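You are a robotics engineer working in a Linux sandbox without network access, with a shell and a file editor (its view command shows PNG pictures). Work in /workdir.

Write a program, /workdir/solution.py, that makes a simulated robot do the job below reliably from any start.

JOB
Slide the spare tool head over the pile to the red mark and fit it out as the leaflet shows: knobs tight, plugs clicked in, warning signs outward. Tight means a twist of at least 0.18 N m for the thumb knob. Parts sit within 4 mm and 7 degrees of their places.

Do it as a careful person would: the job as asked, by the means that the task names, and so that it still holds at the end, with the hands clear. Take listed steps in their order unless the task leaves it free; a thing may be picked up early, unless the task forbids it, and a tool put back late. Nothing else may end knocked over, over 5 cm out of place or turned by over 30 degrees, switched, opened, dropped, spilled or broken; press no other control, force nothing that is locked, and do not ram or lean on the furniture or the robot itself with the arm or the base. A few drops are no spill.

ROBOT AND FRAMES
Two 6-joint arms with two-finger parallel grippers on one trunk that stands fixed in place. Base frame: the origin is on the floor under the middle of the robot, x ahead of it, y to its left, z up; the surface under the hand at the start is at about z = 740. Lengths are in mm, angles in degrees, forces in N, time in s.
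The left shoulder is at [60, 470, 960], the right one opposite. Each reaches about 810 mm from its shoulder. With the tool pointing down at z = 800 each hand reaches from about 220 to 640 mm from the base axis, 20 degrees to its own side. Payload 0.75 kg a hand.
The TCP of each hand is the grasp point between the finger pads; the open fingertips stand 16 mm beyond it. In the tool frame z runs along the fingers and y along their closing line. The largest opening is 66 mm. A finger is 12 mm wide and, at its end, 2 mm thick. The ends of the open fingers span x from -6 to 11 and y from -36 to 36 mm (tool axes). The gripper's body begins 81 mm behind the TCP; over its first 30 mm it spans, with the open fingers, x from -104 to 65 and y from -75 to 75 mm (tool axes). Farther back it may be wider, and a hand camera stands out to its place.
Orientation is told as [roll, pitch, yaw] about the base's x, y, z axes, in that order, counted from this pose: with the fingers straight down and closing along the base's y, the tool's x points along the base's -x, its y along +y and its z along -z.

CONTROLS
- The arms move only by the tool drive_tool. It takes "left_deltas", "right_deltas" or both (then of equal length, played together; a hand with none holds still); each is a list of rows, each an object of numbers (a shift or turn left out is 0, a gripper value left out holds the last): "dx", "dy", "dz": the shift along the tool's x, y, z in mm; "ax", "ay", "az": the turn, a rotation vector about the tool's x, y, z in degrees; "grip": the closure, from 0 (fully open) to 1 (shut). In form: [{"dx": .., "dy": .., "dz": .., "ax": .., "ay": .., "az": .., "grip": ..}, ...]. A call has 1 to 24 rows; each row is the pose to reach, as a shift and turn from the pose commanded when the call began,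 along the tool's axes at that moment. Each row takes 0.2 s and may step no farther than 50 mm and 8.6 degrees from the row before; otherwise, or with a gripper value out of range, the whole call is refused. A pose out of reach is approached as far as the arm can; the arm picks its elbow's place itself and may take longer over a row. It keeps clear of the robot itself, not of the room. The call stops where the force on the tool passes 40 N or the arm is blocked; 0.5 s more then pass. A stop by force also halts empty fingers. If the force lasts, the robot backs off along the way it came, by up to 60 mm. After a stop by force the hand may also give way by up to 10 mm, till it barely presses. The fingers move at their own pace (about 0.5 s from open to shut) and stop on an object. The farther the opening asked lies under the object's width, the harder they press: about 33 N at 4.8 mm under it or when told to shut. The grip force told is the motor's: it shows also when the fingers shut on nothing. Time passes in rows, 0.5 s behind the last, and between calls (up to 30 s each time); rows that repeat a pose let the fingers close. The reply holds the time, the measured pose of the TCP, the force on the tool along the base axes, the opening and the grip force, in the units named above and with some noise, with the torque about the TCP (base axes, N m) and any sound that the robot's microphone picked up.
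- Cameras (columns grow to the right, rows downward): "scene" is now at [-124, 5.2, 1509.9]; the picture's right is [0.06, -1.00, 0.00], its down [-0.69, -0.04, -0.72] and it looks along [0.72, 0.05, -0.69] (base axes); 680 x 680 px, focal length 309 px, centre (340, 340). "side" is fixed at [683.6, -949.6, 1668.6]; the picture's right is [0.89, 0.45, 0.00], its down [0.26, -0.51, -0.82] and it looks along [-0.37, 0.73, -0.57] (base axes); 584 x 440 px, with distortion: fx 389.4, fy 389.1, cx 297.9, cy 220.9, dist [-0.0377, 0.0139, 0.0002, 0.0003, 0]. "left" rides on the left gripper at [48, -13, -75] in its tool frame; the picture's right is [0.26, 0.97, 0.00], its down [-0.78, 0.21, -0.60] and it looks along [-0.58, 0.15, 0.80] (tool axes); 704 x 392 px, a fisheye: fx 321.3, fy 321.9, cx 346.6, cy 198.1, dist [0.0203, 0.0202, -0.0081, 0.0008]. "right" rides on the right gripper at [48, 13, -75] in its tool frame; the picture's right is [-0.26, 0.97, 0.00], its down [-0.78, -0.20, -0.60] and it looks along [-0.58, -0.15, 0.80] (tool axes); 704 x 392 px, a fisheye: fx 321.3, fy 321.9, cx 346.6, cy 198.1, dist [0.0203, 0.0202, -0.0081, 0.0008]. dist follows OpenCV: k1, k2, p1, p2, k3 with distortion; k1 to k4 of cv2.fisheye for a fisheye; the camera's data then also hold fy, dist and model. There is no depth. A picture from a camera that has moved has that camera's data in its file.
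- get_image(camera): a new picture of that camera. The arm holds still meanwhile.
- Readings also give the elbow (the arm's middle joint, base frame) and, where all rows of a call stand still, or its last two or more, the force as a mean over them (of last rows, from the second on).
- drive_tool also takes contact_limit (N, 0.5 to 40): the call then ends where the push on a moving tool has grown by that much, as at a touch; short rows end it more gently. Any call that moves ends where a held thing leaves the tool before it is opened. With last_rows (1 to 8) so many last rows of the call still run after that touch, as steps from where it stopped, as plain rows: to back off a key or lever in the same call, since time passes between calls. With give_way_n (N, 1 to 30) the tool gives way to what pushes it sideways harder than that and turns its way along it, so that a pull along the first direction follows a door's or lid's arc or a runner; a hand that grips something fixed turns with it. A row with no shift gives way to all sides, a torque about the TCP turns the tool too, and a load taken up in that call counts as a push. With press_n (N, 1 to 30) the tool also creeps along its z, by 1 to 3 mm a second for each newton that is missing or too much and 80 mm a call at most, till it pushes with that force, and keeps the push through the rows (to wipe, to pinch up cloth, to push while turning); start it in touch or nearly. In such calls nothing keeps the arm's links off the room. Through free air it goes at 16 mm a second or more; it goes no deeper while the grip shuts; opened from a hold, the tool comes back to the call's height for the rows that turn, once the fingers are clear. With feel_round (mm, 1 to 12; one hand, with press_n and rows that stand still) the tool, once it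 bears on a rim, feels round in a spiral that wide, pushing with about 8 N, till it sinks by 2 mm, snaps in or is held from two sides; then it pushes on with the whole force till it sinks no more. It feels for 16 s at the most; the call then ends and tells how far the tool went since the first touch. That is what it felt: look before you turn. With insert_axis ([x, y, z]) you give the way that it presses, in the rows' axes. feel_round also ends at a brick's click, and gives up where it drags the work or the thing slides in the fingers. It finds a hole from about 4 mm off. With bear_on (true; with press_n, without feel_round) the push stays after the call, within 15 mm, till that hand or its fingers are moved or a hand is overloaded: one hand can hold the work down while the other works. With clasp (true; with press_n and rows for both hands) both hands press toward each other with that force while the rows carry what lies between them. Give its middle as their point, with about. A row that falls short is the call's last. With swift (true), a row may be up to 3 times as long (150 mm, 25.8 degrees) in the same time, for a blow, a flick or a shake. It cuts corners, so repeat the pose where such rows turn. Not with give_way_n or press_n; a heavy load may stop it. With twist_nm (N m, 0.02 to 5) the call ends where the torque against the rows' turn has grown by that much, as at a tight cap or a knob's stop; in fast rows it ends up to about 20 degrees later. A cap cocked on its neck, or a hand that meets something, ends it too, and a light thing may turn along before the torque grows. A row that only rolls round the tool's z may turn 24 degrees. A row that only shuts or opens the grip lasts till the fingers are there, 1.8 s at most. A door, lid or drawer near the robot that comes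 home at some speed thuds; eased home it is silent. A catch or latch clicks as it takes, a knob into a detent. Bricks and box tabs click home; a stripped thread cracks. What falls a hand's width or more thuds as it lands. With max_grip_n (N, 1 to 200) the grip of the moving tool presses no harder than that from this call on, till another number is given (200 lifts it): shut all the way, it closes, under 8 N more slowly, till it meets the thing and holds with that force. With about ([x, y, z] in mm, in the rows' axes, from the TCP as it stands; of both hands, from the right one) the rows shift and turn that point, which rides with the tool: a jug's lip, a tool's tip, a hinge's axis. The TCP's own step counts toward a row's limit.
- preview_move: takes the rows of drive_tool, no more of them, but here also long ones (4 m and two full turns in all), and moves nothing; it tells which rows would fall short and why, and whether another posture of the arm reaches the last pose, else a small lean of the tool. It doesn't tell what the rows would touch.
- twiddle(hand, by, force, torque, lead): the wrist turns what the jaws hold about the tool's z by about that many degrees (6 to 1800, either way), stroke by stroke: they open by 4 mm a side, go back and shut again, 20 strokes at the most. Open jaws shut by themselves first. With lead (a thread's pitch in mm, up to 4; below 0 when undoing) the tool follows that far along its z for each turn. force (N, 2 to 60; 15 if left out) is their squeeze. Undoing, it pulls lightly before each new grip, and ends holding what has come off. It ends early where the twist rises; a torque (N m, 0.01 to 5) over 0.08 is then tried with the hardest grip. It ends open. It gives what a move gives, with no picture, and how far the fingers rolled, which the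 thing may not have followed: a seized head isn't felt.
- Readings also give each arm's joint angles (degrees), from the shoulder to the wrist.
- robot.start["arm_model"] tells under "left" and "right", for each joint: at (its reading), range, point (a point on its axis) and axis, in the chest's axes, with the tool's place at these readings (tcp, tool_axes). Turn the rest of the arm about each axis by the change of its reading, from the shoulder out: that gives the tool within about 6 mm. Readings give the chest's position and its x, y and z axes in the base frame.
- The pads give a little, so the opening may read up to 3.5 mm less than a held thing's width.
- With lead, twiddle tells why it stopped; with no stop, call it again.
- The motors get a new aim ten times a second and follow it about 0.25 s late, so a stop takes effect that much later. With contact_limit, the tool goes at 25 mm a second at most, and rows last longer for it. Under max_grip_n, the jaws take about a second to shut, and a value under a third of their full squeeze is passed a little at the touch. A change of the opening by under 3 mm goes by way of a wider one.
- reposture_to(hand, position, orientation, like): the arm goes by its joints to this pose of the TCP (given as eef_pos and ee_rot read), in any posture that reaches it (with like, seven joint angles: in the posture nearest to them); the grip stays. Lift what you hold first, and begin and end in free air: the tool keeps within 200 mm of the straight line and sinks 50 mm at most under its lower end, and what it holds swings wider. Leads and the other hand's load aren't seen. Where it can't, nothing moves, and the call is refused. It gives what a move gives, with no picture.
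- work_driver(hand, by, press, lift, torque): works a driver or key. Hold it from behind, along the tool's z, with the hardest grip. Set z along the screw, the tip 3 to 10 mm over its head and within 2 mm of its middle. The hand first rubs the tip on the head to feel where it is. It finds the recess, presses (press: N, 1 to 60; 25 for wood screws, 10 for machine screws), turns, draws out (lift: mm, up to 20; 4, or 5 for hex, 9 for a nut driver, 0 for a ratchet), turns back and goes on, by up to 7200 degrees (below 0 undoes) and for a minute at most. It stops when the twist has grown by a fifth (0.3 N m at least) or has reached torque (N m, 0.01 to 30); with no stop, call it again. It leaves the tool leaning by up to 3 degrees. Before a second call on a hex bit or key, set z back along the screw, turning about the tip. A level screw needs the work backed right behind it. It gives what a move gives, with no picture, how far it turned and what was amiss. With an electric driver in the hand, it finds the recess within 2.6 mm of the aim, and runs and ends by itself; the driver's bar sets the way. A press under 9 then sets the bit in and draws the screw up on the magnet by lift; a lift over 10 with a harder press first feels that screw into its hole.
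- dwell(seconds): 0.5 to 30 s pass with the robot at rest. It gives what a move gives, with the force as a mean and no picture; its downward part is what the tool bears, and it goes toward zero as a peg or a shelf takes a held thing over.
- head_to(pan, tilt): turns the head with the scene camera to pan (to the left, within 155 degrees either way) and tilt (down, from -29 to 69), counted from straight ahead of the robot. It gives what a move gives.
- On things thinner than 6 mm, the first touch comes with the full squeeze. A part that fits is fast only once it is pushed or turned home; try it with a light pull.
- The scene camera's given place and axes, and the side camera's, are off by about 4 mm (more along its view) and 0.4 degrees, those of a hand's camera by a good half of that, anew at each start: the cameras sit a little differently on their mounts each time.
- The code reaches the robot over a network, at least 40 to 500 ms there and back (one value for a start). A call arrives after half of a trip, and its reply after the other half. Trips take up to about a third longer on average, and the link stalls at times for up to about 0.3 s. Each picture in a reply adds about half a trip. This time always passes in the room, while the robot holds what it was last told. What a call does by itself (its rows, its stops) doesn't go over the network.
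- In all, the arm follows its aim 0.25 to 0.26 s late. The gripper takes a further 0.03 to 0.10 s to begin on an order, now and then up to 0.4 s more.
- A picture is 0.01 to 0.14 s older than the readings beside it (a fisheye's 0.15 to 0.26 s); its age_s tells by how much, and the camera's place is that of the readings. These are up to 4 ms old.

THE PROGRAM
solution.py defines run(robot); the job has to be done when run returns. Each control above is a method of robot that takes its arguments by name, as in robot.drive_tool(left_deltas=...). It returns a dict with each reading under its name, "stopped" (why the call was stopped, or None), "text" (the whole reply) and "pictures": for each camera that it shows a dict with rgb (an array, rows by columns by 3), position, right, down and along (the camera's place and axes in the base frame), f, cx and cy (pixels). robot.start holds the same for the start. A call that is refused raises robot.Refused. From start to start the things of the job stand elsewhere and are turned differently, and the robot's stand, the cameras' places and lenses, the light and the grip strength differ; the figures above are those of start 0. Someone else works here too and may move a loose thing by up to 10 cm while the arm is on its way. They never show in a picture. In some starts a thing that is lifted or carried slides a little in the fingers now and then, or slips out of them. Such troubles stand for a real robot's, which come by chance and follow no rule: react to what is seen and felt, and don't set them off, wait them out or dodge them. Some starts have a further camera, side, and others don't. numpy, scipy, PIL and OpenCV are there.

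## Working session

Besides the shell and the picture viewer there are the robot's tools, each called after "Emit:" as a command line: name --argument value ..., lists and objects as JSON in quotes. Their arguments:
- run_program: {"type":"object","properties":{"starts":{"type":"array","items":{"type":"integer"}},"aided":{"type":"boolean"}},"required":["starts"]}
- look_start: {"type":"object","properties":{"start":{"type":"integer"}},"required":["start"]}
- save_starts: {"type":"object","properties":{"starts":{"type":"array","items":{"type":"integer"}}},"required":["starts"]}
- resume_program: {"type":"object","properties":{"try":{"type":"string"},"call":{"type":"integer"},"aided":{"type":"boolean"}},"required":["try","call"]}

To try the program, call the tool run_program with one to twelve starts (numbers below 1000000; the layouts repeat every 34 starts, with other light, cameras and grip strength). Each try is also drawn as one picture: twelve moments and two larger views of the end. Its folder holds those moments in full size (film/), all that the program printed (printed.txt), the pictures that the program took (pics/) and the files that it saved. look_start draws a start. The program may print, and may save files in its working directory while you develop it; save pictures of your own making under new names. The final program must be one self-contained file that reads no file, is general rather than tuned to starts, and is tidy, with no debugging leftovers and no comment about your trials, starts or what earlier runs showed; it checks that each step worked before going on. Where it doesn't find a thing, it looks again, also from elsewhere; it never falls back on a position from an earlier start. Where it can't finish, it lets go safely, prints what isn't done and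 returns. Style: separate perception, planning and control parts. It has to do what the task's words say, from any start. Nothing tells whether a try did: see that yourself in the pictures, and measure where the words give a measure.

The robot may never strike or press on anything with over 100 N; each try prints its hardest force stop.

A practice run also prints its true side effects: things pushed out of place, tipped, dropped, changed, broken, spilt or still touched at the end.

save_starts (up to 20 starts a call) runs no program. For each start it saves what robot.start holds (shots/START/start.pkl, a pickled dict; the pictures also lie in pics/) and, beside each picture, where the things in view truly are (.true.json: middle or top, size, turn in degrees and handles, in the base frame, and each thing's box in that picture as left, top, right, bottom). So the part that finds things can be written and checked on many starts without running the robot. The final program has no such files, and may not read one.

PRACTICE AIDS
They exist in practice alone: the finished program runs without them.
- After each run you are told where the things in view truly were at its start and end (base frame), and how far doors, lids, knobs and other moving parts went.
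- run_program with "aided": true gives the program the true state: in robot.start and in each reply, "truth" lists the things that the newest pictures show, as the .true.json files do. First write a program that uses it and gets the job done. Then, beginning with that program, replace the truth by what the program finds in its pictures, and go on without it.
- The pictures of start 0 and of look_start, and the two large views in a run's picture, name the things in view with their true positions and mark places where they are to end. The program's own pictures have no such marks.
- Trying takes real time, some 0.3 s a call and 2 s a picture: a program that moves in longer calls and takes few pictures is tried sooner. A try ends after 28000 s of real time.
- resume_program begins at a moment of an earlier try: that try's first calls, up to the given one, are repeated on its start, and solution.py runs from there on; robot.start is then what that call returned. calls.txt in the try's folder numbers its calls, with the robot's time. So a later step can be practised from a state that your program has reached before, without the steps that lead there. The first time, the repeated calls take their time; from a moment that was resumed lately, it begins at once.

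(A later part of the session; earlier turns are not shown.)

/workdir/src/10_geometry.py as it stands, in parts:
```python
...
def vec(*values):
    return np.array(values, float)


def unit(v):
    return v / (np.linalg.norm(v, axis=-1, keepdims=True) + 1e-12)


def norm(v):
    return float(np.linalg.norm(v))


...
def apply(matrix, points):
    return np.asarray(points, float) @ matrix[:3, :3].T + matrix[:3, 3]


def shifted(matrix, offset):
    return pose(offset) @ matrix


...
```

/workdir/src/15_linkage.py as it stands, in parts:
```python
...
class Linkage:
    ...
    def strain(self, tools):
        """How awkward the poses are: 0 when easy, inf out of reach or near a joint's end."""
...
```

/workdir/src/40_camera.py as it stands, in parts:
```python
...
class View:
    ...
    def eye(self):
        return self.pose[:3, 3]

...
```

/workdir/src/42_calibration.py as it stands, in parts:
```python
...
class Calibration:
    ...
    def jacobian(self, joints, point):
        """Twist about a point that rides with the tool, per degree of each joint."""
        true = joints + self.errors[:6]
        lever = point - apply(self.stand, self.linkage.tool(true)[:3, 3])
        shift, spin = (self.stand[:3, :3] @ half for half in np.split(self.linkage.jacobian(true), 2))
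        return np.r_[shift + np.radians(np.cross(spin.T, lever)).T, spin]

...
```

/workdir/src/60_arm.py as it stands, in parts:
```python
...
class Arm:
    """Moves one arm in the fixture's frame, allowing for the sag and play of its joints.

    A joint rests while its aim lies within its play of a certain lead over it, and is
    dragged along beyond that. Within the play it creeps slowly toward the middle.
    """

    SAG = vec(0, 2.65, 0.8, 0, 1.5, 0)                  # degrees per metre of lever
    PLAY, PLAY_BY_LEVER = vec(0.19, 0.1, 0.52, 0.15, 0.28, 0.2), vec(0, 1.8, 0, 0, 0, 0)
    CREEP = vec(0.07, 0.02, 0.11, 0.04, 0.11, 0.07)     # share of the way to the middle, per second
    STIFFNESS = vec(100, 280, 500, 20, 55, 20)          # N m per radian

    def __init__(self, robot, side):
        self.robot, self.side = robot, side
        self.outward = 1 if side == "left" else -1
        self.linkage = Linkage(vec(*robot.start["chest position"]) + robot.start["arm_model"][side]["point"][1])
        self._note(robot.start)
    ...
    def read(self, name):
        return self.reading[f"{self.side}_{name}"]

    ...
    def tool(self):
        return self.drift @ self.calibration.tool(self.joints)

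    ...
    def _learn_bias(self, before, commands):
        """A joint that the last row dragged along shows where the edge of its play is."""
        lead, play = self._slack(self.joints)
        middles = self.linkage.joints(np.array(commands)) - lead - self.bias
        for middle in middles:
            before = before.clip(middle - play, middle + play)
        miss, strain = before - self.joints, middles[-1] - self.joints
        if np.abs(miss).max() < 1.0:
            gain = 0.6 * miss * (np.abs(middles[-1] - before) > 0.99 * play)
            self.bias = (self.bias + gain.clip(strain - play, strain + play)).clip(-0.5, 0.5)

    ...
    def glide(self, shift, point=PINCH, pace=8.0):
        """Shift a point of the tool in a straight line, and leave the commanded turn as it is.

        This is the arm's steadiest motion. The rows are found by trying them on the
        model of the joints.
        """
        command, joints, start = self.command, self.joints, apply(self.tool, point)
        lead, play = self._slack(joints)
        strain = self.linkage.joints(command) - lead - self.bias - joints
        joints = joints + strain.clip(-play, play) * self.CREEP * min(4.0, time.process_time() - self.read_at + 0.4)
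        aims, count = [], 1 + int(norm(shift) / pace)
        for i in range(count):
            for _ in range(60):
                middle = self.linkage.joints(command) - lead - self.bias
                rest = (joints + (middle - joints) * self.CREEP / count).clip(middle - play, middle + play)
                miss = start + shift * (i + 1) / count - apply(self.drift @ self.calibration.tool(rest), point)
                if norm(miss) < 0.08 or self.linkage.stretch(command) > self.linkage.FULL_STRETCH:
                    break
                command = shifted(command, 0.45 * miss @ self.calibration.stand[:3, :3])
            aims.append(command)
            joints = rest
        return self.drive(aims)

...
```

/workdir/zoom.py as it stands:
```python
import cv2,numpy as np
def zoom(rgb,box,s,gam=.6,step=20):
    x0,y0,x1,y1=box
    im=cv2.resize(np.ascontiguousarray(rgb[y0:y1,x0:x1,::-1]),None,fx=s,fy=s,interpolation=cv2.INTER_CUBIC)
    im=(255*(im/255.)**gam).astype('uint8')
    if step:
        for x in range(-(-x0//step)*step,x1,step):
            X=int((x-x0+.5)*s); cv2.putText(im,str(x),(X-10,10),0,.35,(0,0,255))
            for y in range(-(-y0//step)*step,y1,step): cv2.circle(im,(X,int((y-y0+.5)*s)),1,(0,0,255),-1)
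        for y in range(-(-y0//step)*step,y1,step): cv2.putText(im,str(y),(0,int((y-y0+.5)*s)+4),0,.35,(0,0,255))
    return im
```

View /workdir/v/a.png

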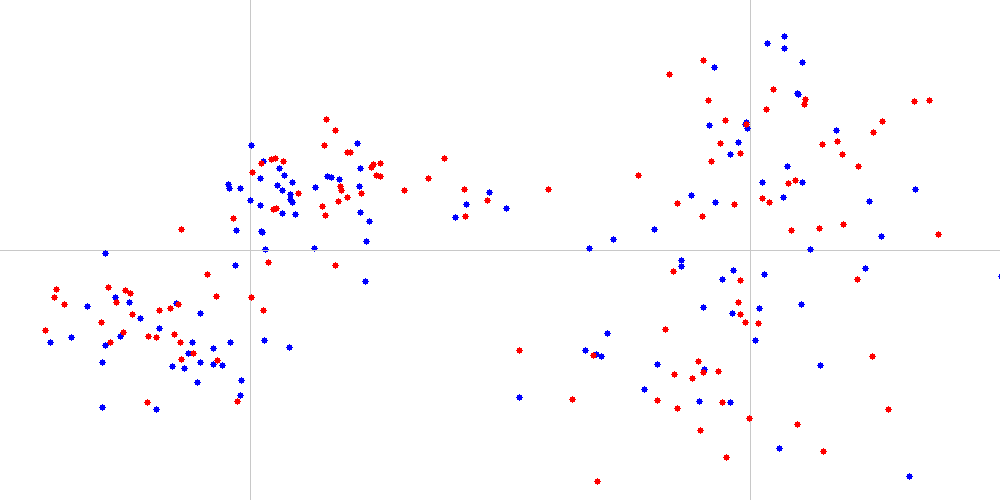

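```bash
cd /workdir && python - <<'EOF'
p='src/60_arm.py'; s=open(p).read()
s=s.replace("vec(0.19, 0.1, 0.52, 0.15, 0.28, 0.2)","vec(0.15, 0.1, 0.52, 0.12, 0.28, 0.2)").replace("gain = 0.6 * miss","gain = 0.2 * miss")
s=s.replace("""        aims, count = [], 1 + int(norm(shift) / pace)
        for i in range(count):
""","""        swing, heeded = self.linkage.jacobian(joints)[:3, 0], np.eye(3)
        if abs(shift @ unit(swing)) < 0.35:     # the waist is left in the middle of its play
            command, heeded = shifted(command, -strain[0] * swing), heeded - np.outer(unit(swing), unit(swing))
        aims, count = [], 1 + int(norm(shift) / pace)
        for i in range(count):
""")
s=s.replace("""                miss = start + shift * (i + 1) / count - apply(self.drift @ self.calibration.tool(rest), point)
""","""                reached = apply(self.drift @ self.calibration.tool(rest), point)
                miss = heeded @ (start + shift * (i + 1) / count - reached)
""")
open(p,'w').write(s)
EOF
cat src/40_camera.py src/42_calibration.py src/44_parts_seen.py
```

```text
# =============================================================================
# Perception: pictures, and fitting a body's edges to them
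# =============================================================================

class View:
    """One picture of a hand camera. Its pose is the best belief and may be refined."""

    def __init__(self, picture, width=0.0):
        self.width = width              # the hand's opening
        self.mount = np.eye(4)          # the camera in the tool's frame
        self.rgb = np.ascontiguousarray(picture["rgb"])
        self.focal = vec(picture["f"], picture["fy"])
        self.centre = vec(picture["cx"], picture["cy"])
        self.warp = np.array(picture["dist"], float)
        u, _, vt = np.linalg.svd(np.c_[picture["right"], picture["down"], picture["along"]])
        self.read_pose = pose(picture["position"], u @ vt)
        self.pose = self.read_pose.copy()
        self.tone = np.log(cv2.GaussianBlur(self.rgb.astype(np.float32), (0, 0), 0.7) + 20)
        self.light = (self.rgb.astype(np.float32) / 255) ** 2.2
        self.size = vec(self.rgb.shape[1], self.rgb.shape[0])
        self._grain = {}

    @property
    def eye(self):
        return self.pose[:3, 3]

    @property
    def tool(self):
        return self.pose @ inverse(self.mount)

    def fingers(self):
        return fingers_at(self.tool, self.width)

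    def _bend(self, angle):
        a2, k = angle * angle, self.warp
        return 1 + a2 * (k[0] + a2 * (k[1] + a2 * (k[2] + a2 * k[3])))

    def project(self, points):
        local = (points - self.eye) @ self.pose[:3, :3]
        radius = np.hypot(local[..., 0], local[..., 1]) + 1e-9
        angle = np.minimum(np.arctan2(radius, local[..., 2]), 1.6)
        gain = angle * self._bend(angle) / radius
        return self.centre + self.focal * local[..., :2] * gain[..., None]

    def rays(self, pixels):
        flat = (np.asarray(pixels, float) - self.centre) / self.focal
        radius = np.linalg.norm(flat, axis=-1, keepdims=True) + 1e-9
        angle = radius
        for _ in range(6):
            angle = radius / self._bend(angle)
        local = np.concatenate([flat / radius * np.sin(angle), np.cos(angle)], -1)
        return local @ self.pose[:3, :3].T

    def on_level(self, pixels, z):
        rays = self.rays(pixels)
        return self.eye + rays * ((z - self.eye[2]) / np.minimum(rays[..., 2:], -1e-3))

    def shows(self, pixels, border=4):
        inside = ((pixels > border) & (pixels < self.size - 1 - border)).all(-1)
        return inside & (np.linalg.norm(pixels - self.centre, axis=-1) < 352 - border)

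    def grain(self, blur):
        """Edge direction (as a doubled angle) per pixel, saturating with contrast."""
        if blur not in self._grain:
            gx = cv2.Sobel(self.tone, cv2.CV_32F, 1, 0, scale=1 / 8)
            gy = cv2.Sobel(self.tone, cv2.CV_32F, 0, 1, scale=1 / 8)
            xx, xy, yy = (gx * gx).mean(2), (gx * gy).mean(2), (gy * gy).mean(2)
            field = np.dstack([xx - yy, 2 * xy]) / (xx + yy + 0.03 ** 2)[..., None]
            self._grain[blur] = cv2.GaussianBlur(field, (0, 0), blur) if blur else field
        return self._grain[blur]


def sample(image, pixels):
    """Bilinear samples of an image at an array of pixels of any shape."""
    flat = pixels.reshape(-1, 2).astype(np.float32)
    padded = np.zeros((-(-len(flat) // 1024) * 1024, 2), np.float32)
    padded[:len(flat)] = flat
    out = cv2.remap(image, padded.reshape(-1, 1024, 2), None, cv2.INTER_LINEAR,
                    borderMode=cv2.BORDER_REPLICATE)
    return out.reshape(len(padded), -1)[:len(flat)].reshape(pixels.shape[:-1] + (-1,))


def hidden(eye, points, things, grow):
    """Which points lie behind any of the things, a list of (body, pose)."""
    mask = np.zeros(len(points), bool)
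    for body, where in things:
        back = inverse(where)
        mask |= body.hides(apply(back, eye), apply(back, points), grow)
    return mask


def visible_edges(view, things, screens=(), grow=1.0):
    """Edge samples of the things that neither they nor the screens hide from the view."""
    points, tangents = [], []
    for body, where in things:
        p, t = body.outline(apply(inverse(where), view.eye))
        points.append(apply(where, p))
        tangents.append(t @ where[:3, :3].T)
    points, tangents = np.vstack(points), np.vstack(tangents)
    keep = view.shows(view.project(points))
    keep &= np.abs((unit(points - view.eye) * tangents).sum(1)) < 0.97
    points, tangents = points[keep], tangents[keep]
    keep = ~hidden(view.eye, points, things, -0.15) & ~hidden(view.eye, points, screens, grow)
    return points[keep], tangents[keep]


def edge_normals(view, points, tangents):
    pixels = view.project(points)
    along = unit(view.project(points + 0.2 * tangents) - pixels)
    return pixels, np.stack([-along[..., 1], along[..., 0]], -1)


def edge_agreement(view, pixels, normals, blur=0):
    """Per sample, from -1 to 1: does the picture have an edge of that direction there?"""
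    field = sample(view.grain(blur), pixels)
    nx, ny = normals[..., 0], normals[..., 1]
    return (field[..., 0] * (nx * nx - ny * ny) + field[..., 1] * 2 * nx * ny) * view.shows(pixels)


def nearest_edges(view, pixels, normals, reach):
    """Offset along each normal to the likeliest edge within reach, and its weight."""
    steps = np.arange(-np.ceil(reach) - 1.5, np.ceil(reach) + 1.6, 0.5)
    line = pixels[:, None] + steps[:, None] * normals[:, None]
    along = np.stack([normals[:, 1], -normals[:, 0]], -1)[:, None]
    rows = [sample(view.tone, line + k * along) for k in (-1, 0, 1)]
    mean = sum(rows) / 3
    across = np.sqrt(((mean[:, 2:] - mean[:, :-2]) ** 2).mean(2))
    aside = np.sqrt((((rows[2] - rows[0]) / 2)[:, 1:-1] ** 2).mean(2))
    low, mid, high = across[:, :-2], across[:, 1:-1], across[:, 2:]
    clarity = (mid ** 2 - 2 * aside[:, 1:-1] ** 2).clip(0) / (mid ** 2 + 0.035 ** 2)
    merit = clarity * mid ** 0.25 * ((mid >= low) & (mid > high))
    merit = merit * np.exp(-0.5 * (steps[2:-2] / (0.7 * reach)) ** 2)
    i, k = np.arange(len(pixels)), merit.argmax(1)
    offsets = steps[2:-2][k]
    for _ in range(2):
        offsets = offsets + edge_centres(view, pixels + offsets[:, None] * normals, normals)
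    return offsets, clarity[i, k] * (merit[i, k] > 0)


def edge_centres(view, pixels, normals):
    """Offset along each normal to the middle of the step in light that lies near the pixel."""
    steps = np.arange(-2, 2.1, 0.5)
    line = pixels[:, None] + np.r_[steps - 0.25, 2.25][:, None] * normals[:, None]
    along = np.stack([normals[:, 1], -normals[:, 0]], -1)[:, None]
    rises = np.diff(sum(sample(view.light, line + k * along) for k in (-1, 0, 1)), axis=1)
    weights = (rises * rises[:, 3:6].sum(1, keepdims=True)).sum(2).clip(0) ** 2 + 1e-15
    return weights @ steps / weights.sum(1)


class Fit:
    """Result of an edge fit: the motion found, and how well the picture bears it out."""

    def __init__(self, motion, support, count, covariance):
        self.motion, self.support, self.count = motion, support, count
        self.covariance = covariance
        self.spread = np.sqrt(np.diag(covariance).clip(0))


def fit_edges(view, points, tangents, pivot, freedom, reaches=(6, 4, 3, 2, 1.5, 1.5)):
    """Move edge samples rigidly till they lie on the picture's edges.

    freedom is a 6 x n matrix: its columns are the twists about the pivot that are
    allowed, each as large as one standard deviation of what is known beforehand.
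    """
    count = freedom.shape[1]
    state, covariance, support = np.zeros(count), freedom @ freedom.T, 0.0
    if len(points) < 8:
        return Fit(np.eye(4), 0.0, len(points), covariance)
    for reach in reaches:
        motion = nudged(np.eye(4), freedom @ state, pivot)
        moved = apply(motion, points)
        pixels, normals = edge_normals(view, moved, tangents @ motion[:3, :3].T)
        offsets, weights = nearest_edges(view, pixels, normals, reach)
        weights = weights * view.shows(pixels)
        pull = np.stack([((view.project(moved + 0.1 * axis) - pixels) * normals).sum(1) * 10
                         for axis in np.eye(3)], 1)
        lever = moved - apply(motion, pivot)
        slope = np.c_[pull, np.radians(np.cross(lever, pull))] @ freedom
        change = np.zeros(count)
        for _ in range(4):
            miss = offsets - slope @ change
            trust = weights / (1 + (miss / (0.45 * reach)) ** 2) ** 2 / max(1.0, 0.5 * reach) ** 2
            info = slope.T @ (slope * trust[:, None]) + np.eye(count)
            change = np.linalg.solve(info, slope.T @ (trust * offsets) - state)
        state += change
        support = float(np.mean(weights * (np.abs(offsets - slope @ change) < 1.0)))
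        covariance = freedom @ np.linalg.solve(info, freedom.T)
    return Fit(nudged(np.eye(4), freedom @ state, pivot), support, len(points), covariance)


def best_swing(view, points, tangents, spans, step, blur):
    """Search turns about the eye that bring the edge samples onto edges; best first."""
    pixels, normals = edge_normals(view, points, tangents)
    axes = view.pose[:3, :3].T
    flow = np.stack([view.project(apply(nudged(np.eye(4), np.r_[0, 0, 0, axis], view.eye), points))
                     - pixels for axis in axes], -1)
    grids = [np.arange(-round(s / d), round(s / d) + 1) * d
             for s, d in zip(spans, (step, step, 2 * step))]
    turns = np.stack(np.meshgrid(*grids, indexing="ij"), -1).reshape(-1, 3)
    scores = np.concatenate([
        edge_agreement(view, pixels + np.einsum("pij,tj->tpi", flow, part), normals, blur).mean(1)
        for part in np.array_split(turns, 1 + len(turns) * len(points) // 400000)])
    best = []
    for i in np.argsort(-scores)[:200]:
        if len(best) < 3 and all(norm(turns[i] - other) > 4 * step for other in best):
            best.append(turns[i])
    return [nudged(np.eye(4), np.r_[0, 0, 0, t @ axes], view.eye) for t in best]



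# =============================================================================
# Perception: where the hands truly are
# =============================================================================

class Calibration:
    """Turns an arm's readings into true poses in the fixture's frame.

    It learns six joint offsets, the pose of the arm's stand and that of the camera's
    mount from every picture in which the fixture is seen.
    """

    DOUBT = np.r_[1, 0.6, 0.6, 3, 1.5, 2.5, 40, 40, 4, 0.5, 0.5, 4, 3, 3, 4, 0.3, 0.3, 0.3]
    SCATTER = vec(0.35, 0.35, 0.35, 0.07, 0.07, 0.07)       # what the model leaves over

    def __init__(self, linkage, mount):
        self.linkage = linkage
        self.read_mount = mount             # the camera in the tool's frame, as read
        self.seen_mount = mount             # the same, as the fingers show it
        self.start_from(np.eye(4))

    def start_from(self, base):
        """Begin anew, with a guess at the robot's base in the fixture's frame."""
        self.base, self.sightings = base, []
        self.covariance = np.diag(self.DOUBT ** 2)
        self._adopt(np.zeros(18))

    def _adopt(self, errors):
        self.errors = errors
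        self.stand = nudged(self.base, errors[6:12], apply(self.base, self.linkage.shoulder))
        self.mount = nudged(self.read_mount, errors[12:], self.read_mount[:3, 3])

    @property
    def shoulder(self):
        return apply(self.stand, self.linkage.shoulder)

    def camera(self, joints):
        return self.stand @ self.linkage.tool(joints + self.errors[:6]) @ self.mount

    def tool(self, joints):
        return self.camera(joints) @ inverse(self.seen_mount)

    def flange(self, tools):
        """The poses that the linkage has to take for these true poses of the tool."""
        return inverse(self.stand) @ tools @ self.seen_mount @ inverse(self.mount)

    def unflange(self, flange):
        return self.stand @ flange @ self.mount @ inverse(self.seen_mount)

    def joints(self, tools):
        return self.linkage.joints(self.flange(tools)) - self.errors[:6]

    def jacobian(self, joints, point):
        """Twist about a point that rides with the tool, per degree of each joint."""
        true = joints + self.errors[:6]
        lever = point - apply(self.stand, self.linkage.tool(true)[:3, 3])
        shift, spin = (self.stand[:3, :3] @ half for half in np.split(self.linkage.jacobian(true), 2))
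        return np.r_[shift + np.radians(np.cross(spin.T, lever)).T, spin]

    def _slope(self, joints):
        camera = self.camera(joints)
        by_stand = np.eye(6)
        by_stand[:3, 3:] = np.radians(np.cross(np.eye(3), camera[:3, 3] - self.shoulder)).T
        by_mount = np.kron(np.eye(2), (camera @ inverse(self.mount))[:3, :3])
        return np.c_[self.jacobian(joints, camera[:3, 3]), by_stand, by_mount]

    def doubt(self, joints):
        """Covariance of the camera's pose at these readings."""
        slope = self._slope(joints)
        return slope @ self.covariance @ slope.T + np.diag(self.SCATTER ** 2)

    def learn(self, joints, camera, covariance):
        """Take in one sighting, and fit all of them anew; those that misfit count less."""
        weight = np.linalg.inv(covariance + np.diag(self.SCATTER ** 2))
        self.sightings = self.sightings[:12] + self.sightings[12:][-24:] + [(joints, camera, weight)]
        for step in range(4 if len(self.sightings) < 8 else 2):
            info = np.diag(self.DOUBT ** -2.0)
            pull = -info @ self.errors
            for joints, camera, weight in self.sightings:
                slope, miss = self._slope(joints), twist_between(self.camera(joints), camera)
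                if step:
                    weight = weight / (1 + miss @ weight @ miss / 30)
                info += slope.T @ weight @ slope
                pull += slope.T @ weight @ miss
            self.covariance = np.linalg.inv(info)
            self._adopt(self.errors + self.covariance @ pull)


def fit_camera(view, things, screens, doubt):
    """Correct the view's pose by the edges of things whose places are known."""
    slack = np.sqrt(np.diag(doubt))
    swing = norm(slack[3:]) + norm(slack[:3]) / 4
    freedom = np.linalg.cholesky(4 * doubt)
    start, tried = view.pose, []

    def edges():
        return visible_edges(view, things, list(screens) + view.fingers(), 2.0)

    points, tangents = edges()
    swings = [np.eye(4)]
    if swing > 1.0 and len(points) > 40:
        span = min(3 * swing, 9.0)
        swings = best_swing(view, points[::2], tangents[::2], (span, span, span), 0.6, 2.0)
    for first in swings:
        view.pose = inverse(first) @ start
        for reaches in ((8, 6, 4), (3, 2, 1.5, 1.5)) if swing > 1.0 else ((4, 3, 2, 1.5, 1.5),):
            fit = fit_edges(view, *edges(), view.eye, freedom, reaches)
            view.pose = inverse(fit.motion) @ view.pose
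        tried.append((fit, view.pose))
    fit, found = max(tried, key=lambda pair: pair[0].support)
    good = fit.support > 0.45 and fit.count > 60
    view.pose = found if good else start
    return fit if good else None


def head_shift(view, head, screens):
    """How far the head plainly lies along its rails from where it is believed, or 0."""
    points, tangents = visible_edges(view, [(HEAD, head)], screens + view.fingers(), 2.0)
    across = np.abs(tangents[:, 1]) < 0.8
    if across.sum() < 40:
        return 0.0
    shifts = np.arange(-TRAVEL - 3, TRAVEL, 0.5) - head[1, 3]
    moved = points[across] + shifts[:, None, None] * (0, 1, 0)
    scores = edge_agreement(view, *edge_normals(view, moved, tangents[across]), 1.2).mean(1)
    plain = scores.max() > max(0.2, 1.4 * scores[np.abs(shifts) < 1.2].max(initial=0))
    return shifts[scores.argmax()] if plain else 0.0


def fit_mount(view):
    """The camera's pose in the tool's frame, by the edges of the open fingers."""
    tool = view.tool
    for reaches in ((7, 6, 5), (4, 3, 2, 1.5, 1.5)):
        points, tangents = visible_edges(view, fingers_at(tool, view.width))
        fit = fit_edges(view, points, tangents, view.eye, np.diag([1, 1, 1, 0.2, 0.2, 0.2]), reaches)
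        tool = fit.motion @ tool
    return inverse(tool) @ view.pose, fit.support


# =============================================================================
# Perception: the pose of a part that is roughly known
# =============================================================================

def fit_thing(view, thing, screens, freedom, pivot, trials=()):
    """Fit a body's pose to the view, starting also from the likeliest of some trial twists.

    Returns the pose and its fit.
    """
    body, where = thing
    starts = [where]
    points, tangents = visible_edges(view, [thing], screens)
    if len(trials) and len(points) >= 8:
        motions = np.array([nudged(np.eye(4), twist, pivot) for twist in trials])
        turns = np.swapaxes(motions[:, :3, :3], 1, 2)
        pixels, normals = edge_normals(view, points @ turns + motions[:, None, :3, 3], tangents @ turns)
        scores = edge_agreement(view, pixels, normals, 1.2).mean(1)
        while len(starts) < 4:
            best = scores.argmax()
            starts.append(motions[best] @ where)
            scores[np.linalg.norm(pixels - pixels[best], axis=2).mean(1) < 4] = -1
    found = []
    for start in starts:
        for reaches in ((4, 3, 2), (2, 1.5, 1.5)):
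            fit = fit_edges(view, *visible_edges(view, [(body, start)], screens), pivot, freedom, reaches)
            start = fit.motion @ start
        found.append((start, fit))
    return max(found, key=lambda pair: pair[1].support)


def twist_grid(*axes):
    """All sums of steps along some twists, each given as (twist of one step, steps either way)."""
    ranges = [[k * np.asarray(twist, float) for k in range(-count, count + 1)] for twist, count in axes]
    return np.array([sum(steps) for steps in itertools.product(*ranges)])


def fit_standing(view, part, screens, doubt=3.0):
    """The pose of a part that stands on something, within doubt mm of where it is believed."""
    x, y, _, _, _, yaw = np.eye(6)
    freedom = np.diag([doubt, doubt, 0.4, 0.5, 0.5, 0.01 if part.kind.round else 3.0])
    axes = [(x * doubt / 3, 5), (y * doubt / 3, 5)] + [(4 * yaw, 1)] * (not part.kind.round)
    return fit_thing(view, part.thing, screens + view.fingers(), freedom, part.middle, twist_grid(*axes))


def fit_held(view, kind, hold, screens):
    """The pose in the tool's frame of a part between the fingers, which may have slid or swung."""
    tool = view.tool
    axes = np.kron(np.eye(2), tool[:3, :3])
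    freedom = axes @ np.diag([2, 0.5, 2, 2, 5, 2])
    for slide, swing in ((3, 3), (7, 9)):
        trials = twist_grid((1.2 * axes[:, 0], slide), (1.5 * axes[:, 2], slide), (3 * axes[:, 4], swing))
        where, fit = fit_thing(view, (kind.body, tool @ hold), screens + view.fingers(), freedom,
                               apply(tool, PINCH), trials)
        if fit.support > 0.5:
            break
    return inverse(tool) @ where, fit


def fit_seated(view, part, screens):
    """The pose of a part in or over its seat."""
    _, _, z, _, _, yaw = np.eye(6)
    freedom = np.diag([0.6, 0.6, 4, 2, 2, 0.01 if part.kind.round else 3.0])
    axes = [(1.5 * z, 8)] + [(4 * yaw, 2)] * (not part.kind.round)
    pivot = apply(part.pose, part.kind.tip)
    return fit_thing(view, part.thing, screens + view.fingers(), freedom, pivot, twist_grid(*axes))
```

```bash
cd /workdir && cat src/50_planning.py dev.py build.py tw.py truth.py
```

```text
# =============================================================================
# Planning: where the hand can hold a part, and how it gets there
# =============================================================================

WAY_OUT = 45.0              # how far the open hand backs away from a part
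LIFT = 35.0                 # how far a part is first raised
CRUISE = 245.0              # the tool's height on long ways


def clearance(points, things, enough, floor=0.0):
    """Least distance from the points to the table and the things, up to enough."""
    least = min(enough, points[:, 2].min() - floor)
    low, high = points.min(0), points.max(0)
    for body, where in things:
        reach, middle = max(least, 0.0), where[:3, :3] @ body.middle + where[:3, 3]
        if norm(middle - middle.clip(low, high)) > body.radius + reach:
            continue
        local = (points - where[:3, 3]) @ where[:3, :3]
        near = (np.abs(local - body.middle) < body.half + reach).all(1)
        if near.any():
            least = min(least, body.distance(local[near]).min())
    return least


class Stance:
    """The hand at a part: its pose, its opening, and the way it comes and goes."""

    def __init__(self, tool, opening, way_out, cost):
        self.tool, self.opening, self.way_out, self.cost = tool, opening, way_out, cost

    @property
    def outside(self):
        return shifted(self.tool, self.way_out)


class Planner:
    """Plans for one arm."""

    def __init__(self, side, calibration, bench):
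        self.side, self.calibration, self.bench = side, calibration, bench
        self.linkage = calibration.linkage

    def strain(self, tools):
        return self.linkage.strain(self.calibration.flange(tools))

    def room(self, tool, opening, things, load=None):
        """Clearance of the fingers with their load, and that of the palm and the forearm."""
        fingers = finger_skins(opening) if load is None else np.vstack([finger_skins(opening), load])
        frames = self.linkage.frames(self.linkage.joints(self.calibration.flange(tool)))
        forearm = apply(self.calibration.stand, np.linspace(frames[3][:3, 3], frames[5][:3, 3], 12))
        wide = things + [(LEAFLET, np.eye(4)), (TRUNK, self.bench.base)]
        return (clearance(apply(tool, fingers), things, 12.0),
                min(clearance(apply(tool, PALM_SKINS[self.side]), wide, 20.0),
                    clearance(forearm, things, 50.0) - 30))

    def _crowding(self, tools, opening, things):
        """The cost of coming near things at any of these poses."""
        fingers, palm = np.min([self.room(tool, opening, things) for tool in tools], axis=0)
        if fingers < 0.5 or palm < 2:
            return np.inf
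        return max(0, 6 - fingers) / 2 + max(0, 14 - palm) / 4

    def stance(self, tool, width, lift, things, strain):
        """The best opening and way out for a hold at this pose."""
        best = Stance(tool, width, 0 * UP, np.inf)
        held = self._crowding([tool, shifted(tool, lift)], width, things)
        for spare, price in ((16, 0.0), (10, 0.4), (6, 1.2)):
            if held + price + strain >= best.cost:
                break
            for k, way in enumerate((unit(UP - tool[:3, 2]), UP, -tool[:3, 2])):
                tools = np.array([shifted(tool, way * WAY_OUT * share) for share in (0, 0.5, 1)])
                cost = strain + price + 0.05 * k + 0.3 * self.strain(tools[-1])
                if cost + held < best.cost:
                    cost += max(held, self._crowding(tools, width + spare, things))
                    if cost < best.cost:
                        best = Stance(tool, width + spare, way * WAY_OUT, cost)
        return best

    def _raised(self, tool, height):
        flange = self.calibration.flange(shifted(tool, UP * max(0.0, height - tool[2, 3])))
        return self.calibration.unflange(self.linkage.pulled_in(flange, 8.0))

    def route(self, start, goal, opening, things, load=None):
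        """Poses to pass through, joint by joint, on a clear way to the goal."""
        def least_room(tools):
            joints = self.calibration.joints(np.array(tools))
            legs = [np.linspace(a, b, 2 + int(np.abs(b - a).max() / 1.5)) for a, b in zip(joints, joints[1:])]
            return min(min(self.room(self.calibration.tool(q), opening, things, load))
                       for q in np.vstack(legs))

        enough = min(min(self.room(tool, opening, things, load)) for tool in (start, goal)) - 1.0
        ways = []
        for height in (CRUISE, CRUISE + 60):
            up, over = self._raised(start, height), self._raised(goal, height)
            ways += [[up, over]]
            if height == CRUISE and norm(goal[:3, 3] - start[:3, 3]) < 150:
                ways[:0] = [[], [over], [up]]
        rooms = []
        for way in ways:
            rooms.append(least_room([start, *way, goal]))
            if rooms[-1] >= enough:
                break
        return ways[int(np.argmax(rooms))] + [goal]


class Station:
    """A part at one pose, and one arm's best stance there for each of its grasps."""

    def __init__(self, planner, kind, where, lift, things):
        self.planner, self.kind, self.lift, self.things = planner, kind, lift * UP, things
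        self.tools = where @ kind.symmetries[None] @ kind.grasps[:, None]
        flat = self.tools.reshape(-1, 4, 4)
        strains = (planner.strain(flat) + planner.strain(pose(self.lift) @ flat)) / 2
        self.strains = np.where(flat[:, 2, 2] < -0.1, strains, np.inf).reshape(self.tools.shape[:2])
        self.floor = self.strains.min(1)        # per grasp, what a stance costs at the least
        self._stances = {}

    def stance(self, grasp):
        if grasp not in self._stances:
            best = Stance(None, 0.0, None, np.inf)
            for i in np.argsort(self.strains[grasp]):
                if self.strains[grasp, i] >= best.cost:
                    break
                stance = self.planner.stance(self.tools[grasp, i], self.kind.widths[grasp], self.lift,
                                             self.things, self.strains[grasp, i])
                best = min(best, stance, key=lambda s: s.cost)
            self._stances[grasp], self.floor[grasp] = best, best.cost
        return self._stances[grasp]


class Transfer:
    """The cheapest way for one of the arms to bring a part from one pose to another.

    takes and puts hold a station for each arm. The cost is inf where there is no way.
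    """

    def __init__(self, takes, puts):
        self.cost = np.inf
        options = [(take.kind.costs[g] + take.floor[g] + put.floor[g], g, take, put)
                   for take, put in zip(takes, puts) for g in range(len(take.floor))]
        for floor, g, take, put in sorted(options, key=lambda option: option[0]):
            if floor >= self.cost:
                break
            cost = take.kind.costs[g] + put.stance(g).cost
            if cost + take.floor[g] < self.cost and cost + take.stance(g).cost < self.cost:
                self.side, self.grasp = take.planner.side, g
                self.take, self.put = take.stance(g), put.stance(g)
                self.place = self.put.tool @ inverse(take.kind.grasps[g])
                self.cost = cost + self.take.cost

    @staticmethod
    def floor(takes, puts):
        return min((take.kind.costs + take.floor + put.floor).min() for take, put in zip(takes, puts))


def stations(planners, part, where, lift):
    things = planners[0].bench.things(part)
    return [Station(planner, part.kind, where, lift, things) for planner in planners]


def free_spots(bench, part):
    """Clear places on the table, before the robot, where the part can be stood."""
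    things = bench.things(part)
    yaws = (0,) if part.kind.round else (0, -40, 40, -90, 90)
    for x, y, yaw in itertools.product(range(300, 460, 30), range(-300, 301, 40), yaws):
        spot = pose(apply(bench.base, (x, y, 0)) * (1, 1, 0), rot_z(yaw))
        if clearance(apply(spot, part.kind.skin), things, 30.0, floor=-np.inf) >= 30:
            yield spot


def plan_delivery(planners, part, seat):
    """The transfers that bring a part to a seat, if need be by way of the table, and their cost."""
    kind, bench = part.kind, planners[0].bench
    start = stations(planners, part, part.pose, LIFT)
    end = stations(planners, part, shifted(bench.seat(kind, seat), kind.short * UP),
                   kind.entry + 8 - kind.short)
    best = [Transfer(start, end)]
    cost = best[0].cost
    if cost > kind.relay + 3:
        spots = [stations(planners, part, spot, LIFT) for spot in free_spots(bench, part)]
        for spot in sorted(spots, key=lambda s: Transfer.floor(start, s) + Transfer.floor(s, end))[:60]:
            if kind.relay + Transfer.floor(start, spot) + Transfer.floor(spot, end) < cost - 0.5:
                hops = [Transfer(start, spot), Transfer(spot, end)]
                if kind.relay + hops[0].cost + hops[1].cost < cost:
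                    best, cost = hops, kind.relay + hops[0].cost + hops[1].cost
    return best, cost


def plan_step(planners, kind):
    """Share the loose parts of a kind among its free seats: (part, seat, transfers) of the first."""
    bench = planners[0].bench
    parts, seats = bench.loose(kind), bench.free_seats(kind)
    plans = {(part, seat): plan_delivery(planners, part, seat) for part in parts for seat in seats}

    def cost(pairing):
        return min(plans[pairing][1], 1000.0)

    shares = [list(zip(some, order)) for some in itertools.permutations(parts)
              for order in itertools.permutations(seats)]
    first = min(min(shares, key=lambda share: sum(map(cost, share))), key=cost, default=None)
    return (*first, plans[first][0]) if first and cost(first) < 1000 else None


def plan_slide(planners, distance):
    """The arm, and its stance, that can move the head's handle by a distance along y."""
    bench = planners[0].bench
    things = [thing for thing in bench.things() if thing[0] is not HEAD]
    ends = [[Station(planner, GRIP, shifted(bench.head, HANDLE + (0, y, 3)), 5, things) for planner in planners]
            for y in (0, distance)]
    return Transfer(*ends)


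class Stroke:
    """The longest clockwise sweep that an arm can make about a knob, with its hand at some lean."""

    STEP, OPENING = 8.0, 42.0

    def __init__(self, planner, knob, lean):
        self.side, self.lean = planner.side, lean
        things, grip = planner.bench.things(knob), apply(knob.pose, KNOB_GRIP)
        ahead = heading(grip - planner.calibration.shoulder)

        def tool(azimuth):
            axes = leaning(ahead + azimuth, lean)
            return pose(grip - axes[:, 2] * PINCH[2], axes)

        def free(azimuth):
            fingers, palm = planner.room(tool(azimuth), self.OPENING, things)
            stretch = planner.linkage.stretch(planner.calibration.flange(tool(azimuth)))
            return planner.strain(tool(azimuth)) < np.inf and stretch < 596 and fingers > 3 and palm > 8

        left, right = (list(itertools.takewhile(free, np.arange(0, end, np.sign(end) * self.STEP)))
                       for end in (155, -155))
        self.tools = np.array([tool(azimuth) for azimuth in left[:0:-1] + right])
        self.sweep = self.STEP * (len(self.tools) - 1)
        self.cost = 360 / self.sweep + lean / 12 if self.sweep > 0 else np.inf


def plan_stroke(planners, knob):
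    return min((Stroke(planner, knob, lean) for planner in planners for lean in (0, 12, 18, 24, 32, 40, 48)),
               key=lambda stroke: stroke.cost)


def holding(kind, place, hold, tool):
    """The tool's pose, next to the given one, that puts a held part at a place."""
    if not kind.round:
        return min((place @ symmetry @ inverse(hold) for symmetry in kind.symmetries),
                   key=lambda option: norm(twist_between(tool, option)[3:]))
    axes = aligning((tool @ hold)[:3, 2], place[:3, 2]) @ tool[:3, :3]
    return pose(place[:3, 3] - axes @ hold[:3, 3], axes)


def centred(hold, kind, grasp):
    """The part's pose in the tool's frame once the shutting fingers have centred it."""
    across = min((symmetry @ kind.grasps[grasp] for symmetry in kind.symmetries),
                 key=lambda tool: norm(turn_vector(hold @ tool)))
    pinch = apply(hold @ across, PINCH)
    twist = np.r_[0, -pinch[1], 0, turn_vector(aligning((hold @ across)[:3, 1], vec(0, 1, 0)))]
    return nudged(hold, twist, pinch)
import build,pickle,os,sys,time,glob,json
build.load(globals())
from zoom import zoom
from mont import mont
np.set_printoptions(suppress=True,precision=2,linewidth=170)
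R0=np.diag([-1.,1,-1])
def cap(f):
    d=pickle.load(open(f,'rb')); v=View(d['pic']); v.state=d['state']; v.side=d['side']; v.truth=d.get('truth'); v.width=v.state[v.side+'_width']
    v.rtool=pose(v.state[v.side+'_eef_pos'],Rotation.from_euler('xyz',v.state[v.side+'_ee_rot'],degrees=True).as_matrix()@R0)
    v.mount=inverse(v.rtool)@v.read_pose; v.name=os.path.basename(f)[:-4]
    return v
def overlay(v,sets,box=(0,0,704,392),s=2,gam=.7,flip=True,step=0):
    box=[int(b) for b in box]; box=[max(box[0],0),max(box[1],0),min(box[2],704),min(box[3],392)]
    im=zoom(v.rgb,box,s,gam,step)
    for P,c in zip(sets,[(0,255,0),(255,0,255),(0,0,255),(255,255,0),(0,255,255)]*9):
        for u in (v.project(P) if P.shape[-1]==3 else P): cv2.circle(im,tuple(((u-box[:2]+.5)*s*16-8).astype(int)),int(12 if s<3 else 16 if s<5 else 28),c,-1,cv2.LINE_AA,4)
    return np.ascontiguousarray(im[::-1,::-1]) if flip else im
def around(v,P,m=15):
    u=v.project(P); return (*(u.min(0)-m),*(u.max(0)+m))
def sheet(ims,dst='v/a.png',cols=2): mont(ims,dst,cols,1,1)
def load(f):
    d=pickle.load(open(f,'rb')); P=d['pose']
    v=View(dict(rgb=d['rgb'],f=d['focal'][0],fy=d['focal'][1],cx=d['centre'][0],cy=d['centre'][1],dist=d['warp'],right=P[:3,0],down=P[:3,1],along=P[:3,2],position=P[:3,3]),d['width']); v.mount=d['mount']; v.d=d; v.name=os.path.basename(f)[:-4]; return v
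def caps(run,pat=''): return [load(f) for f in sorted(glob.glob(f'runs/{run}*/cap/*{pat}*.pkl'))]
KINDS={k.name:k for k in STEPS}
def show(run,nums,s=1,cols=2,box=None,head=-40,dst='v/a.png',fix=True):
    ims=[]
    for v in caps(run):
        if int(v.name[:3]) not in nums: continue
        sets=[np.zeros((0,3))]*2
        th=[(KINDS[v.d['kind']].body,v.d['where'])] if 'kind' in v.d else []
        if fix: sets=[visible_edges(v,[(HEAD,pose((0,head,0)))],v.fingers()+th)[0],visible_edges(v,[(FRAME,np.eye(4)),(RACKS,np.eye(4))],v.fingers()+th+[(HEAD,pose((0,head,0)))])[0]]
        if th: sets.append(visible_edges(v,th,v.fingers())[0])
        im=overlay(v,sets,box or (0,0,704,392),s=s); cv2.putText(im,v.name,(5,18),0,.6,(0,255,255),2); ims.append(im)
    sheet(ims,dst,cols)
import glob,sys
def source(): return ''.join(open(f).read() for f in sorted(glob.glob('/workdir/src/*.py')))
def load(g):
    for f in sorted(glob.glob('/workdir/src/*.py')): exec(compile(open(f).read(),f,'exec'),g)
if __name__=='__main__':
    s=source()
    for f in sys.argv[1:]: s+='\n'+open(f).read()
    open('/workdir/solution.py','w').write(s.rstrip('\n')+'\n'); print(len(s.split('\n')),'lines')
"truth -> parts in the fixture frame"
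def truth_parts(T,org,g):
    pose,rot_z,rot_y,Part,np=g['pose'],g['rot_z'],g['rot_y'],g['Part'],g['np']; out=[]
    K={k.name:k for k in g['STEPS']}
    for t in T:
        if t['name'] not in K: continue
        k=K[t['name']]; c=np.array(t['centre'])-org; R=rot_z(t['yaw']+90)
        if t.get('tilt',0)>45: R=rot_z(t['yaw'])@rot_y(90)
        mid=np.array([-17. if k is g['SEPARATOR'] else 0,0,{'thumb knob':14,'vacuum valve':21,'blower nozzle':23,'sucker guard':24,'sheet separator':34.3}.get(k.name,37)])
        P=pose(c-R@mid,R)
        if abs(P[2,3])<1.5 and t.get('tilt',0)<45: P[2,3]=0
        out.append(Part(k,P))
    return out
import json,glob
def things(s):
    out={}
    for f in sorted(glob.glob(f'/workdir/shots/{s}/pics/*.true.json')):
        for t in json.load(open(f))['things']:
            out[(t['name'],tuple(t['centre']))]=t
    return list(out.values())
```

```bash
cd /workdir && cat p1.py lay.py && time python p1.py 0 1 2 3 4 5 6 7 8 9 10 11 12 13 14 15 16 17 18 19 2>&1 | cut -c1-330
```

```text
from dev import *
from truth import things
from tw import truth_parts
from lay import ab
def setup(s):
    T=things(s); h=[t for t in T if t['name']=='spare tool head'][0]; org=np.array([h['centre'][0]+1,h['centre'][1]-1,740.])
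    B=Bench(pose(-org)); B.parts=truth_parts(T,org,globals()); P=[]
    for side,y in(('left',470),('right',-470)):
        C=Calibration(Linkage((60,y,960)),pose((48,0,-75))); C.start_from(B.base); P.append(Planner(side,C,B))
    return B,P,org
def d(st): return f"{angle_between(st.tool[:3,2],-UP):.0f}/{heading(-st.tool[:2,0]):.0f}"
if __name__=='__main__':
  for s in map(int,sys.argv[1:]):
    B,P,org=setup(s); B.head=pose((0,-40,0)); t0=time.time(); out=[]
    for k in STEPS:
        while B.loose(k) and B.free_seats(k):
            r=plan_step(P,k)
            if not r: p=B.loose(k)[0]; n=B.free_seats(k)[0]; out.append(f"{ab[k.name]}{n}:FAIL{p.pose[:2,3].round()}")
            else:
                p,n,ts=r; out.append(f"{ab[k.name]}{n}:"+'+'.join(f"{t.side[0]}{t.cost:.0f}({d(t.take)}>{d(t.put)})" if t.cost>4 else t.side[0] for t in ts))
            p.pose=B.seat(k,n); p.seat=n
    print(s,org[:2],f'{time.time()-t0:.0f}s',' '.join(out),flush=True)
from truth import *
ab={'forwarding sucker':'fs','lifting sucker':'ls','blower nozzle':'bn','vacuum valve':'vv','sheet separator':'ss','thumb knob':'tk','rear guide':'rg','sucker guard':'sg','spare tool head':'H'}
if __name__=='__main__':
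  for s in range(20):
    T=things(s); 
    h=[t for t in T if t['name']=='spare tool head']
    print(s,'H',h[0]['centre'] if h else None,' '.join(f"{ab.get(t['name'],t['name'])}({t['centre'][0]:.0f},{t['centre'][1]:.0f}"+(f",z{t['centre'][2]:.0f}" if t['name'] in('blower nozzle','vacuum valve') and t['centre'][2] not in(763,761) else '')+")" for t in sorted(T,key=lambda t:t['name']) if t['name'] not in('spare tool head','rear guide','sucker guard')))
0 [490. 120.] 25s ss0:r ss1:FAIL[ 144. -178.] tk1:l tk0:r ls1:l ls0:l5(50/-30>50/-0) fs1:l fs0:l vv0:l bn0:l bn1:FAIL[158. 105.] sg0:r rg0:r rg1:r+l
1 [540. -30.] 10s ss0:r ss1:r5(30/82>30/-0) tk0:r tk1:r ls1:l ls0:FAIL[200. 188.] fs1:l fs0:l+r vv0:r bn0:r bn1:l sg0:r rg0:r rg1:r+l
2 [490.  20.] 19s ss0:r ss1:l tk0:r tk1:r4(50/34>50/30) ls1:l ls0:l fs1:l fs0:FAIL[125. 159.] vv0:l5(50/-56>50/160) bn0:l bn1:l sg0:r rg0:r rg1:r+l
3 [490. 120.] 21s ss0:r ss1:r4(30/-45>30/90)+l tk0:r tk1:l ls1:l ls0:l fs1:l fs0:l vv0:l bn0:l4(30/-65>30/-50) bn1:l5(40/1>40/-10) sg0:r rg0:r rg1:r+l
4 [540. -30.] 16s ss0:r ss1:r5(50/80>50/180) tk0:r tk1:r ls0:r ls1:l fs1:l13(70/-66>70/-90) fs0:FAIL[119.  69.] vv0:l+r bn0:r bn1:l sg0:r rg0:r rg1:r+l
5 [490.  70.] 18s ss0:r ss1:r+l tk0:r tk1:l ls1:l ls0:l fs1:l fs0:r vv0:l bn0:l bn1:l sg0:r rg0:r rg1:r+l
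6 [440.  20.] 18s ss0:r5(10/-88>10/-0) ss1:r6(40/127>40/-0) tk0:r tk1:r ls1:l ls0:r fs1:l fs0:l vv0:FAIL[103. 202.] bn0:r bn1:r sg0:r rg0:r rg1:r8(30/90>30/90)
7 [540.  20.] 22s ss0:r ss1:FAIL[ 124. -145.] tk0:r tk1:FAIL[ 159. -215.] ls1:l ls0:l fs0:r fs1:FAIL[156. 144.] vv0:l10(50/-163>50/-30) bn0:l bn1:l4(30/-47>30/-30) sg0:r rg0:r rg1:r+l
8 [ 490. -180.] 19s ss0:r ss1:r tk1:r tk0:r7(10/172>10/20) ls0:l+r ls1:l+r fs1:r fs0:l+r vv0:r bn1:r bn0:r sg0:r rg0:r rg1:r
9 [490.  20.] 12s ss0:r ss1:r6(50/79>50/-0) tk0:r tk1:l ls1:l ls0:l fs0:r fs1:l vv0:l5(50/-88>50/160) bn1:l bn0:l sg0:r rg0:r rg1:r+l
10 [490.  20.] 11s ss0:r ss1:l4(40/-86>40/-0) tk0:r tk1:r ls0:r ls1:l fs1:l fs0:l4(40/-87>40/-70) vv0:r bn1:l bn0:l sg0:r rg0:r rg1:r+l
11 [590.  70.] 18s ss0:r ss1:r+l tk0:r tk1:r+l ls1:l ls0:l7(50/-50>50/-30) fs1:l fs0:l+r vv0:l7(50/-86>50/-30) bn0:l bn1:FAIL[140.  99.] sg0:r10(40/90>40/90) rg0:r rg1:r+l
12 [590.  70.] 14s ss0:r tk0:r tk1:r+l ls1:l ls0:l fs1:l fs0:FAIL[123.  39.] vv0:FAIL[150. 192.] bn1:l bn0:l sg0:r10(40/90>40/90) rg0:r rg1:r+l
13 [490. -30.] 13s ss1:l ss0:r tk0:r tk1:r ls1:l ls0:l4(40/67>40/-60) fs1:l fs0:r vv0:l+r bn0:r bn1:r sg0:r rg0:r rg1:r7(30/90>30/90)
14 [490. 120.] 28s ss0:r4(20/-161>20/-0) ss1:r+l tk0:r tk1:l ls1:l ls0:l fs1:l fs0:l vv0:l bn1:l bn0:FAIL[129. 125.] sg0:r rg0:r rg1:r+l
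15 [490. -80.] 12s ss1:r ss0:r tk0:r tk1:r ls1:l ls0:l+r fs0:r fs1:l vv0:r bn0:r bn1:l4(40/-96>40/-40) sg0:r rg0:r rg1:r
16 [490. -30.] 20s ss0:r ss1:FAIL[  13. -234.] tk0:r tk1:r ls1:l ls0:l4(40/-106>40/-60) fs1:l fs0:l+r vv0:l8(60/-52>60/-30) bn1:l bn0:l sg0:r rg0:r rg1:r7(30/90>30/90)
17 [490.  20.] 21s ss0:r ss1:FAIL[ 159. -310.] tk0:r tk1:r ls0:r ls1:l fs1:l fs0:r vv0:l7(50/-76>50/-20) bn1:r bn0:l sg0:r rg0:r rg1:r+l
18 [490.  20.] 15s ss1:l ss0:r tk0:r tk1:r ls1:l ls0:l fs1:l fs0:l vv0:r bn0:r bn1:l sg0:r rg0:r rg1:r+l
19 [490. -80.] 13s ss0:r ss1:FAIL[ 122. -196.] tk1:r tk0:r ls1:r ls0:r fs1:l fs0:l+r vv0:l+r bn1:l bn0:l6(50/-134>50/-70) sg0:r rg0:r rg1:r
real	5m45.412s
user	5m43.193s
sys	0m0.160s
```

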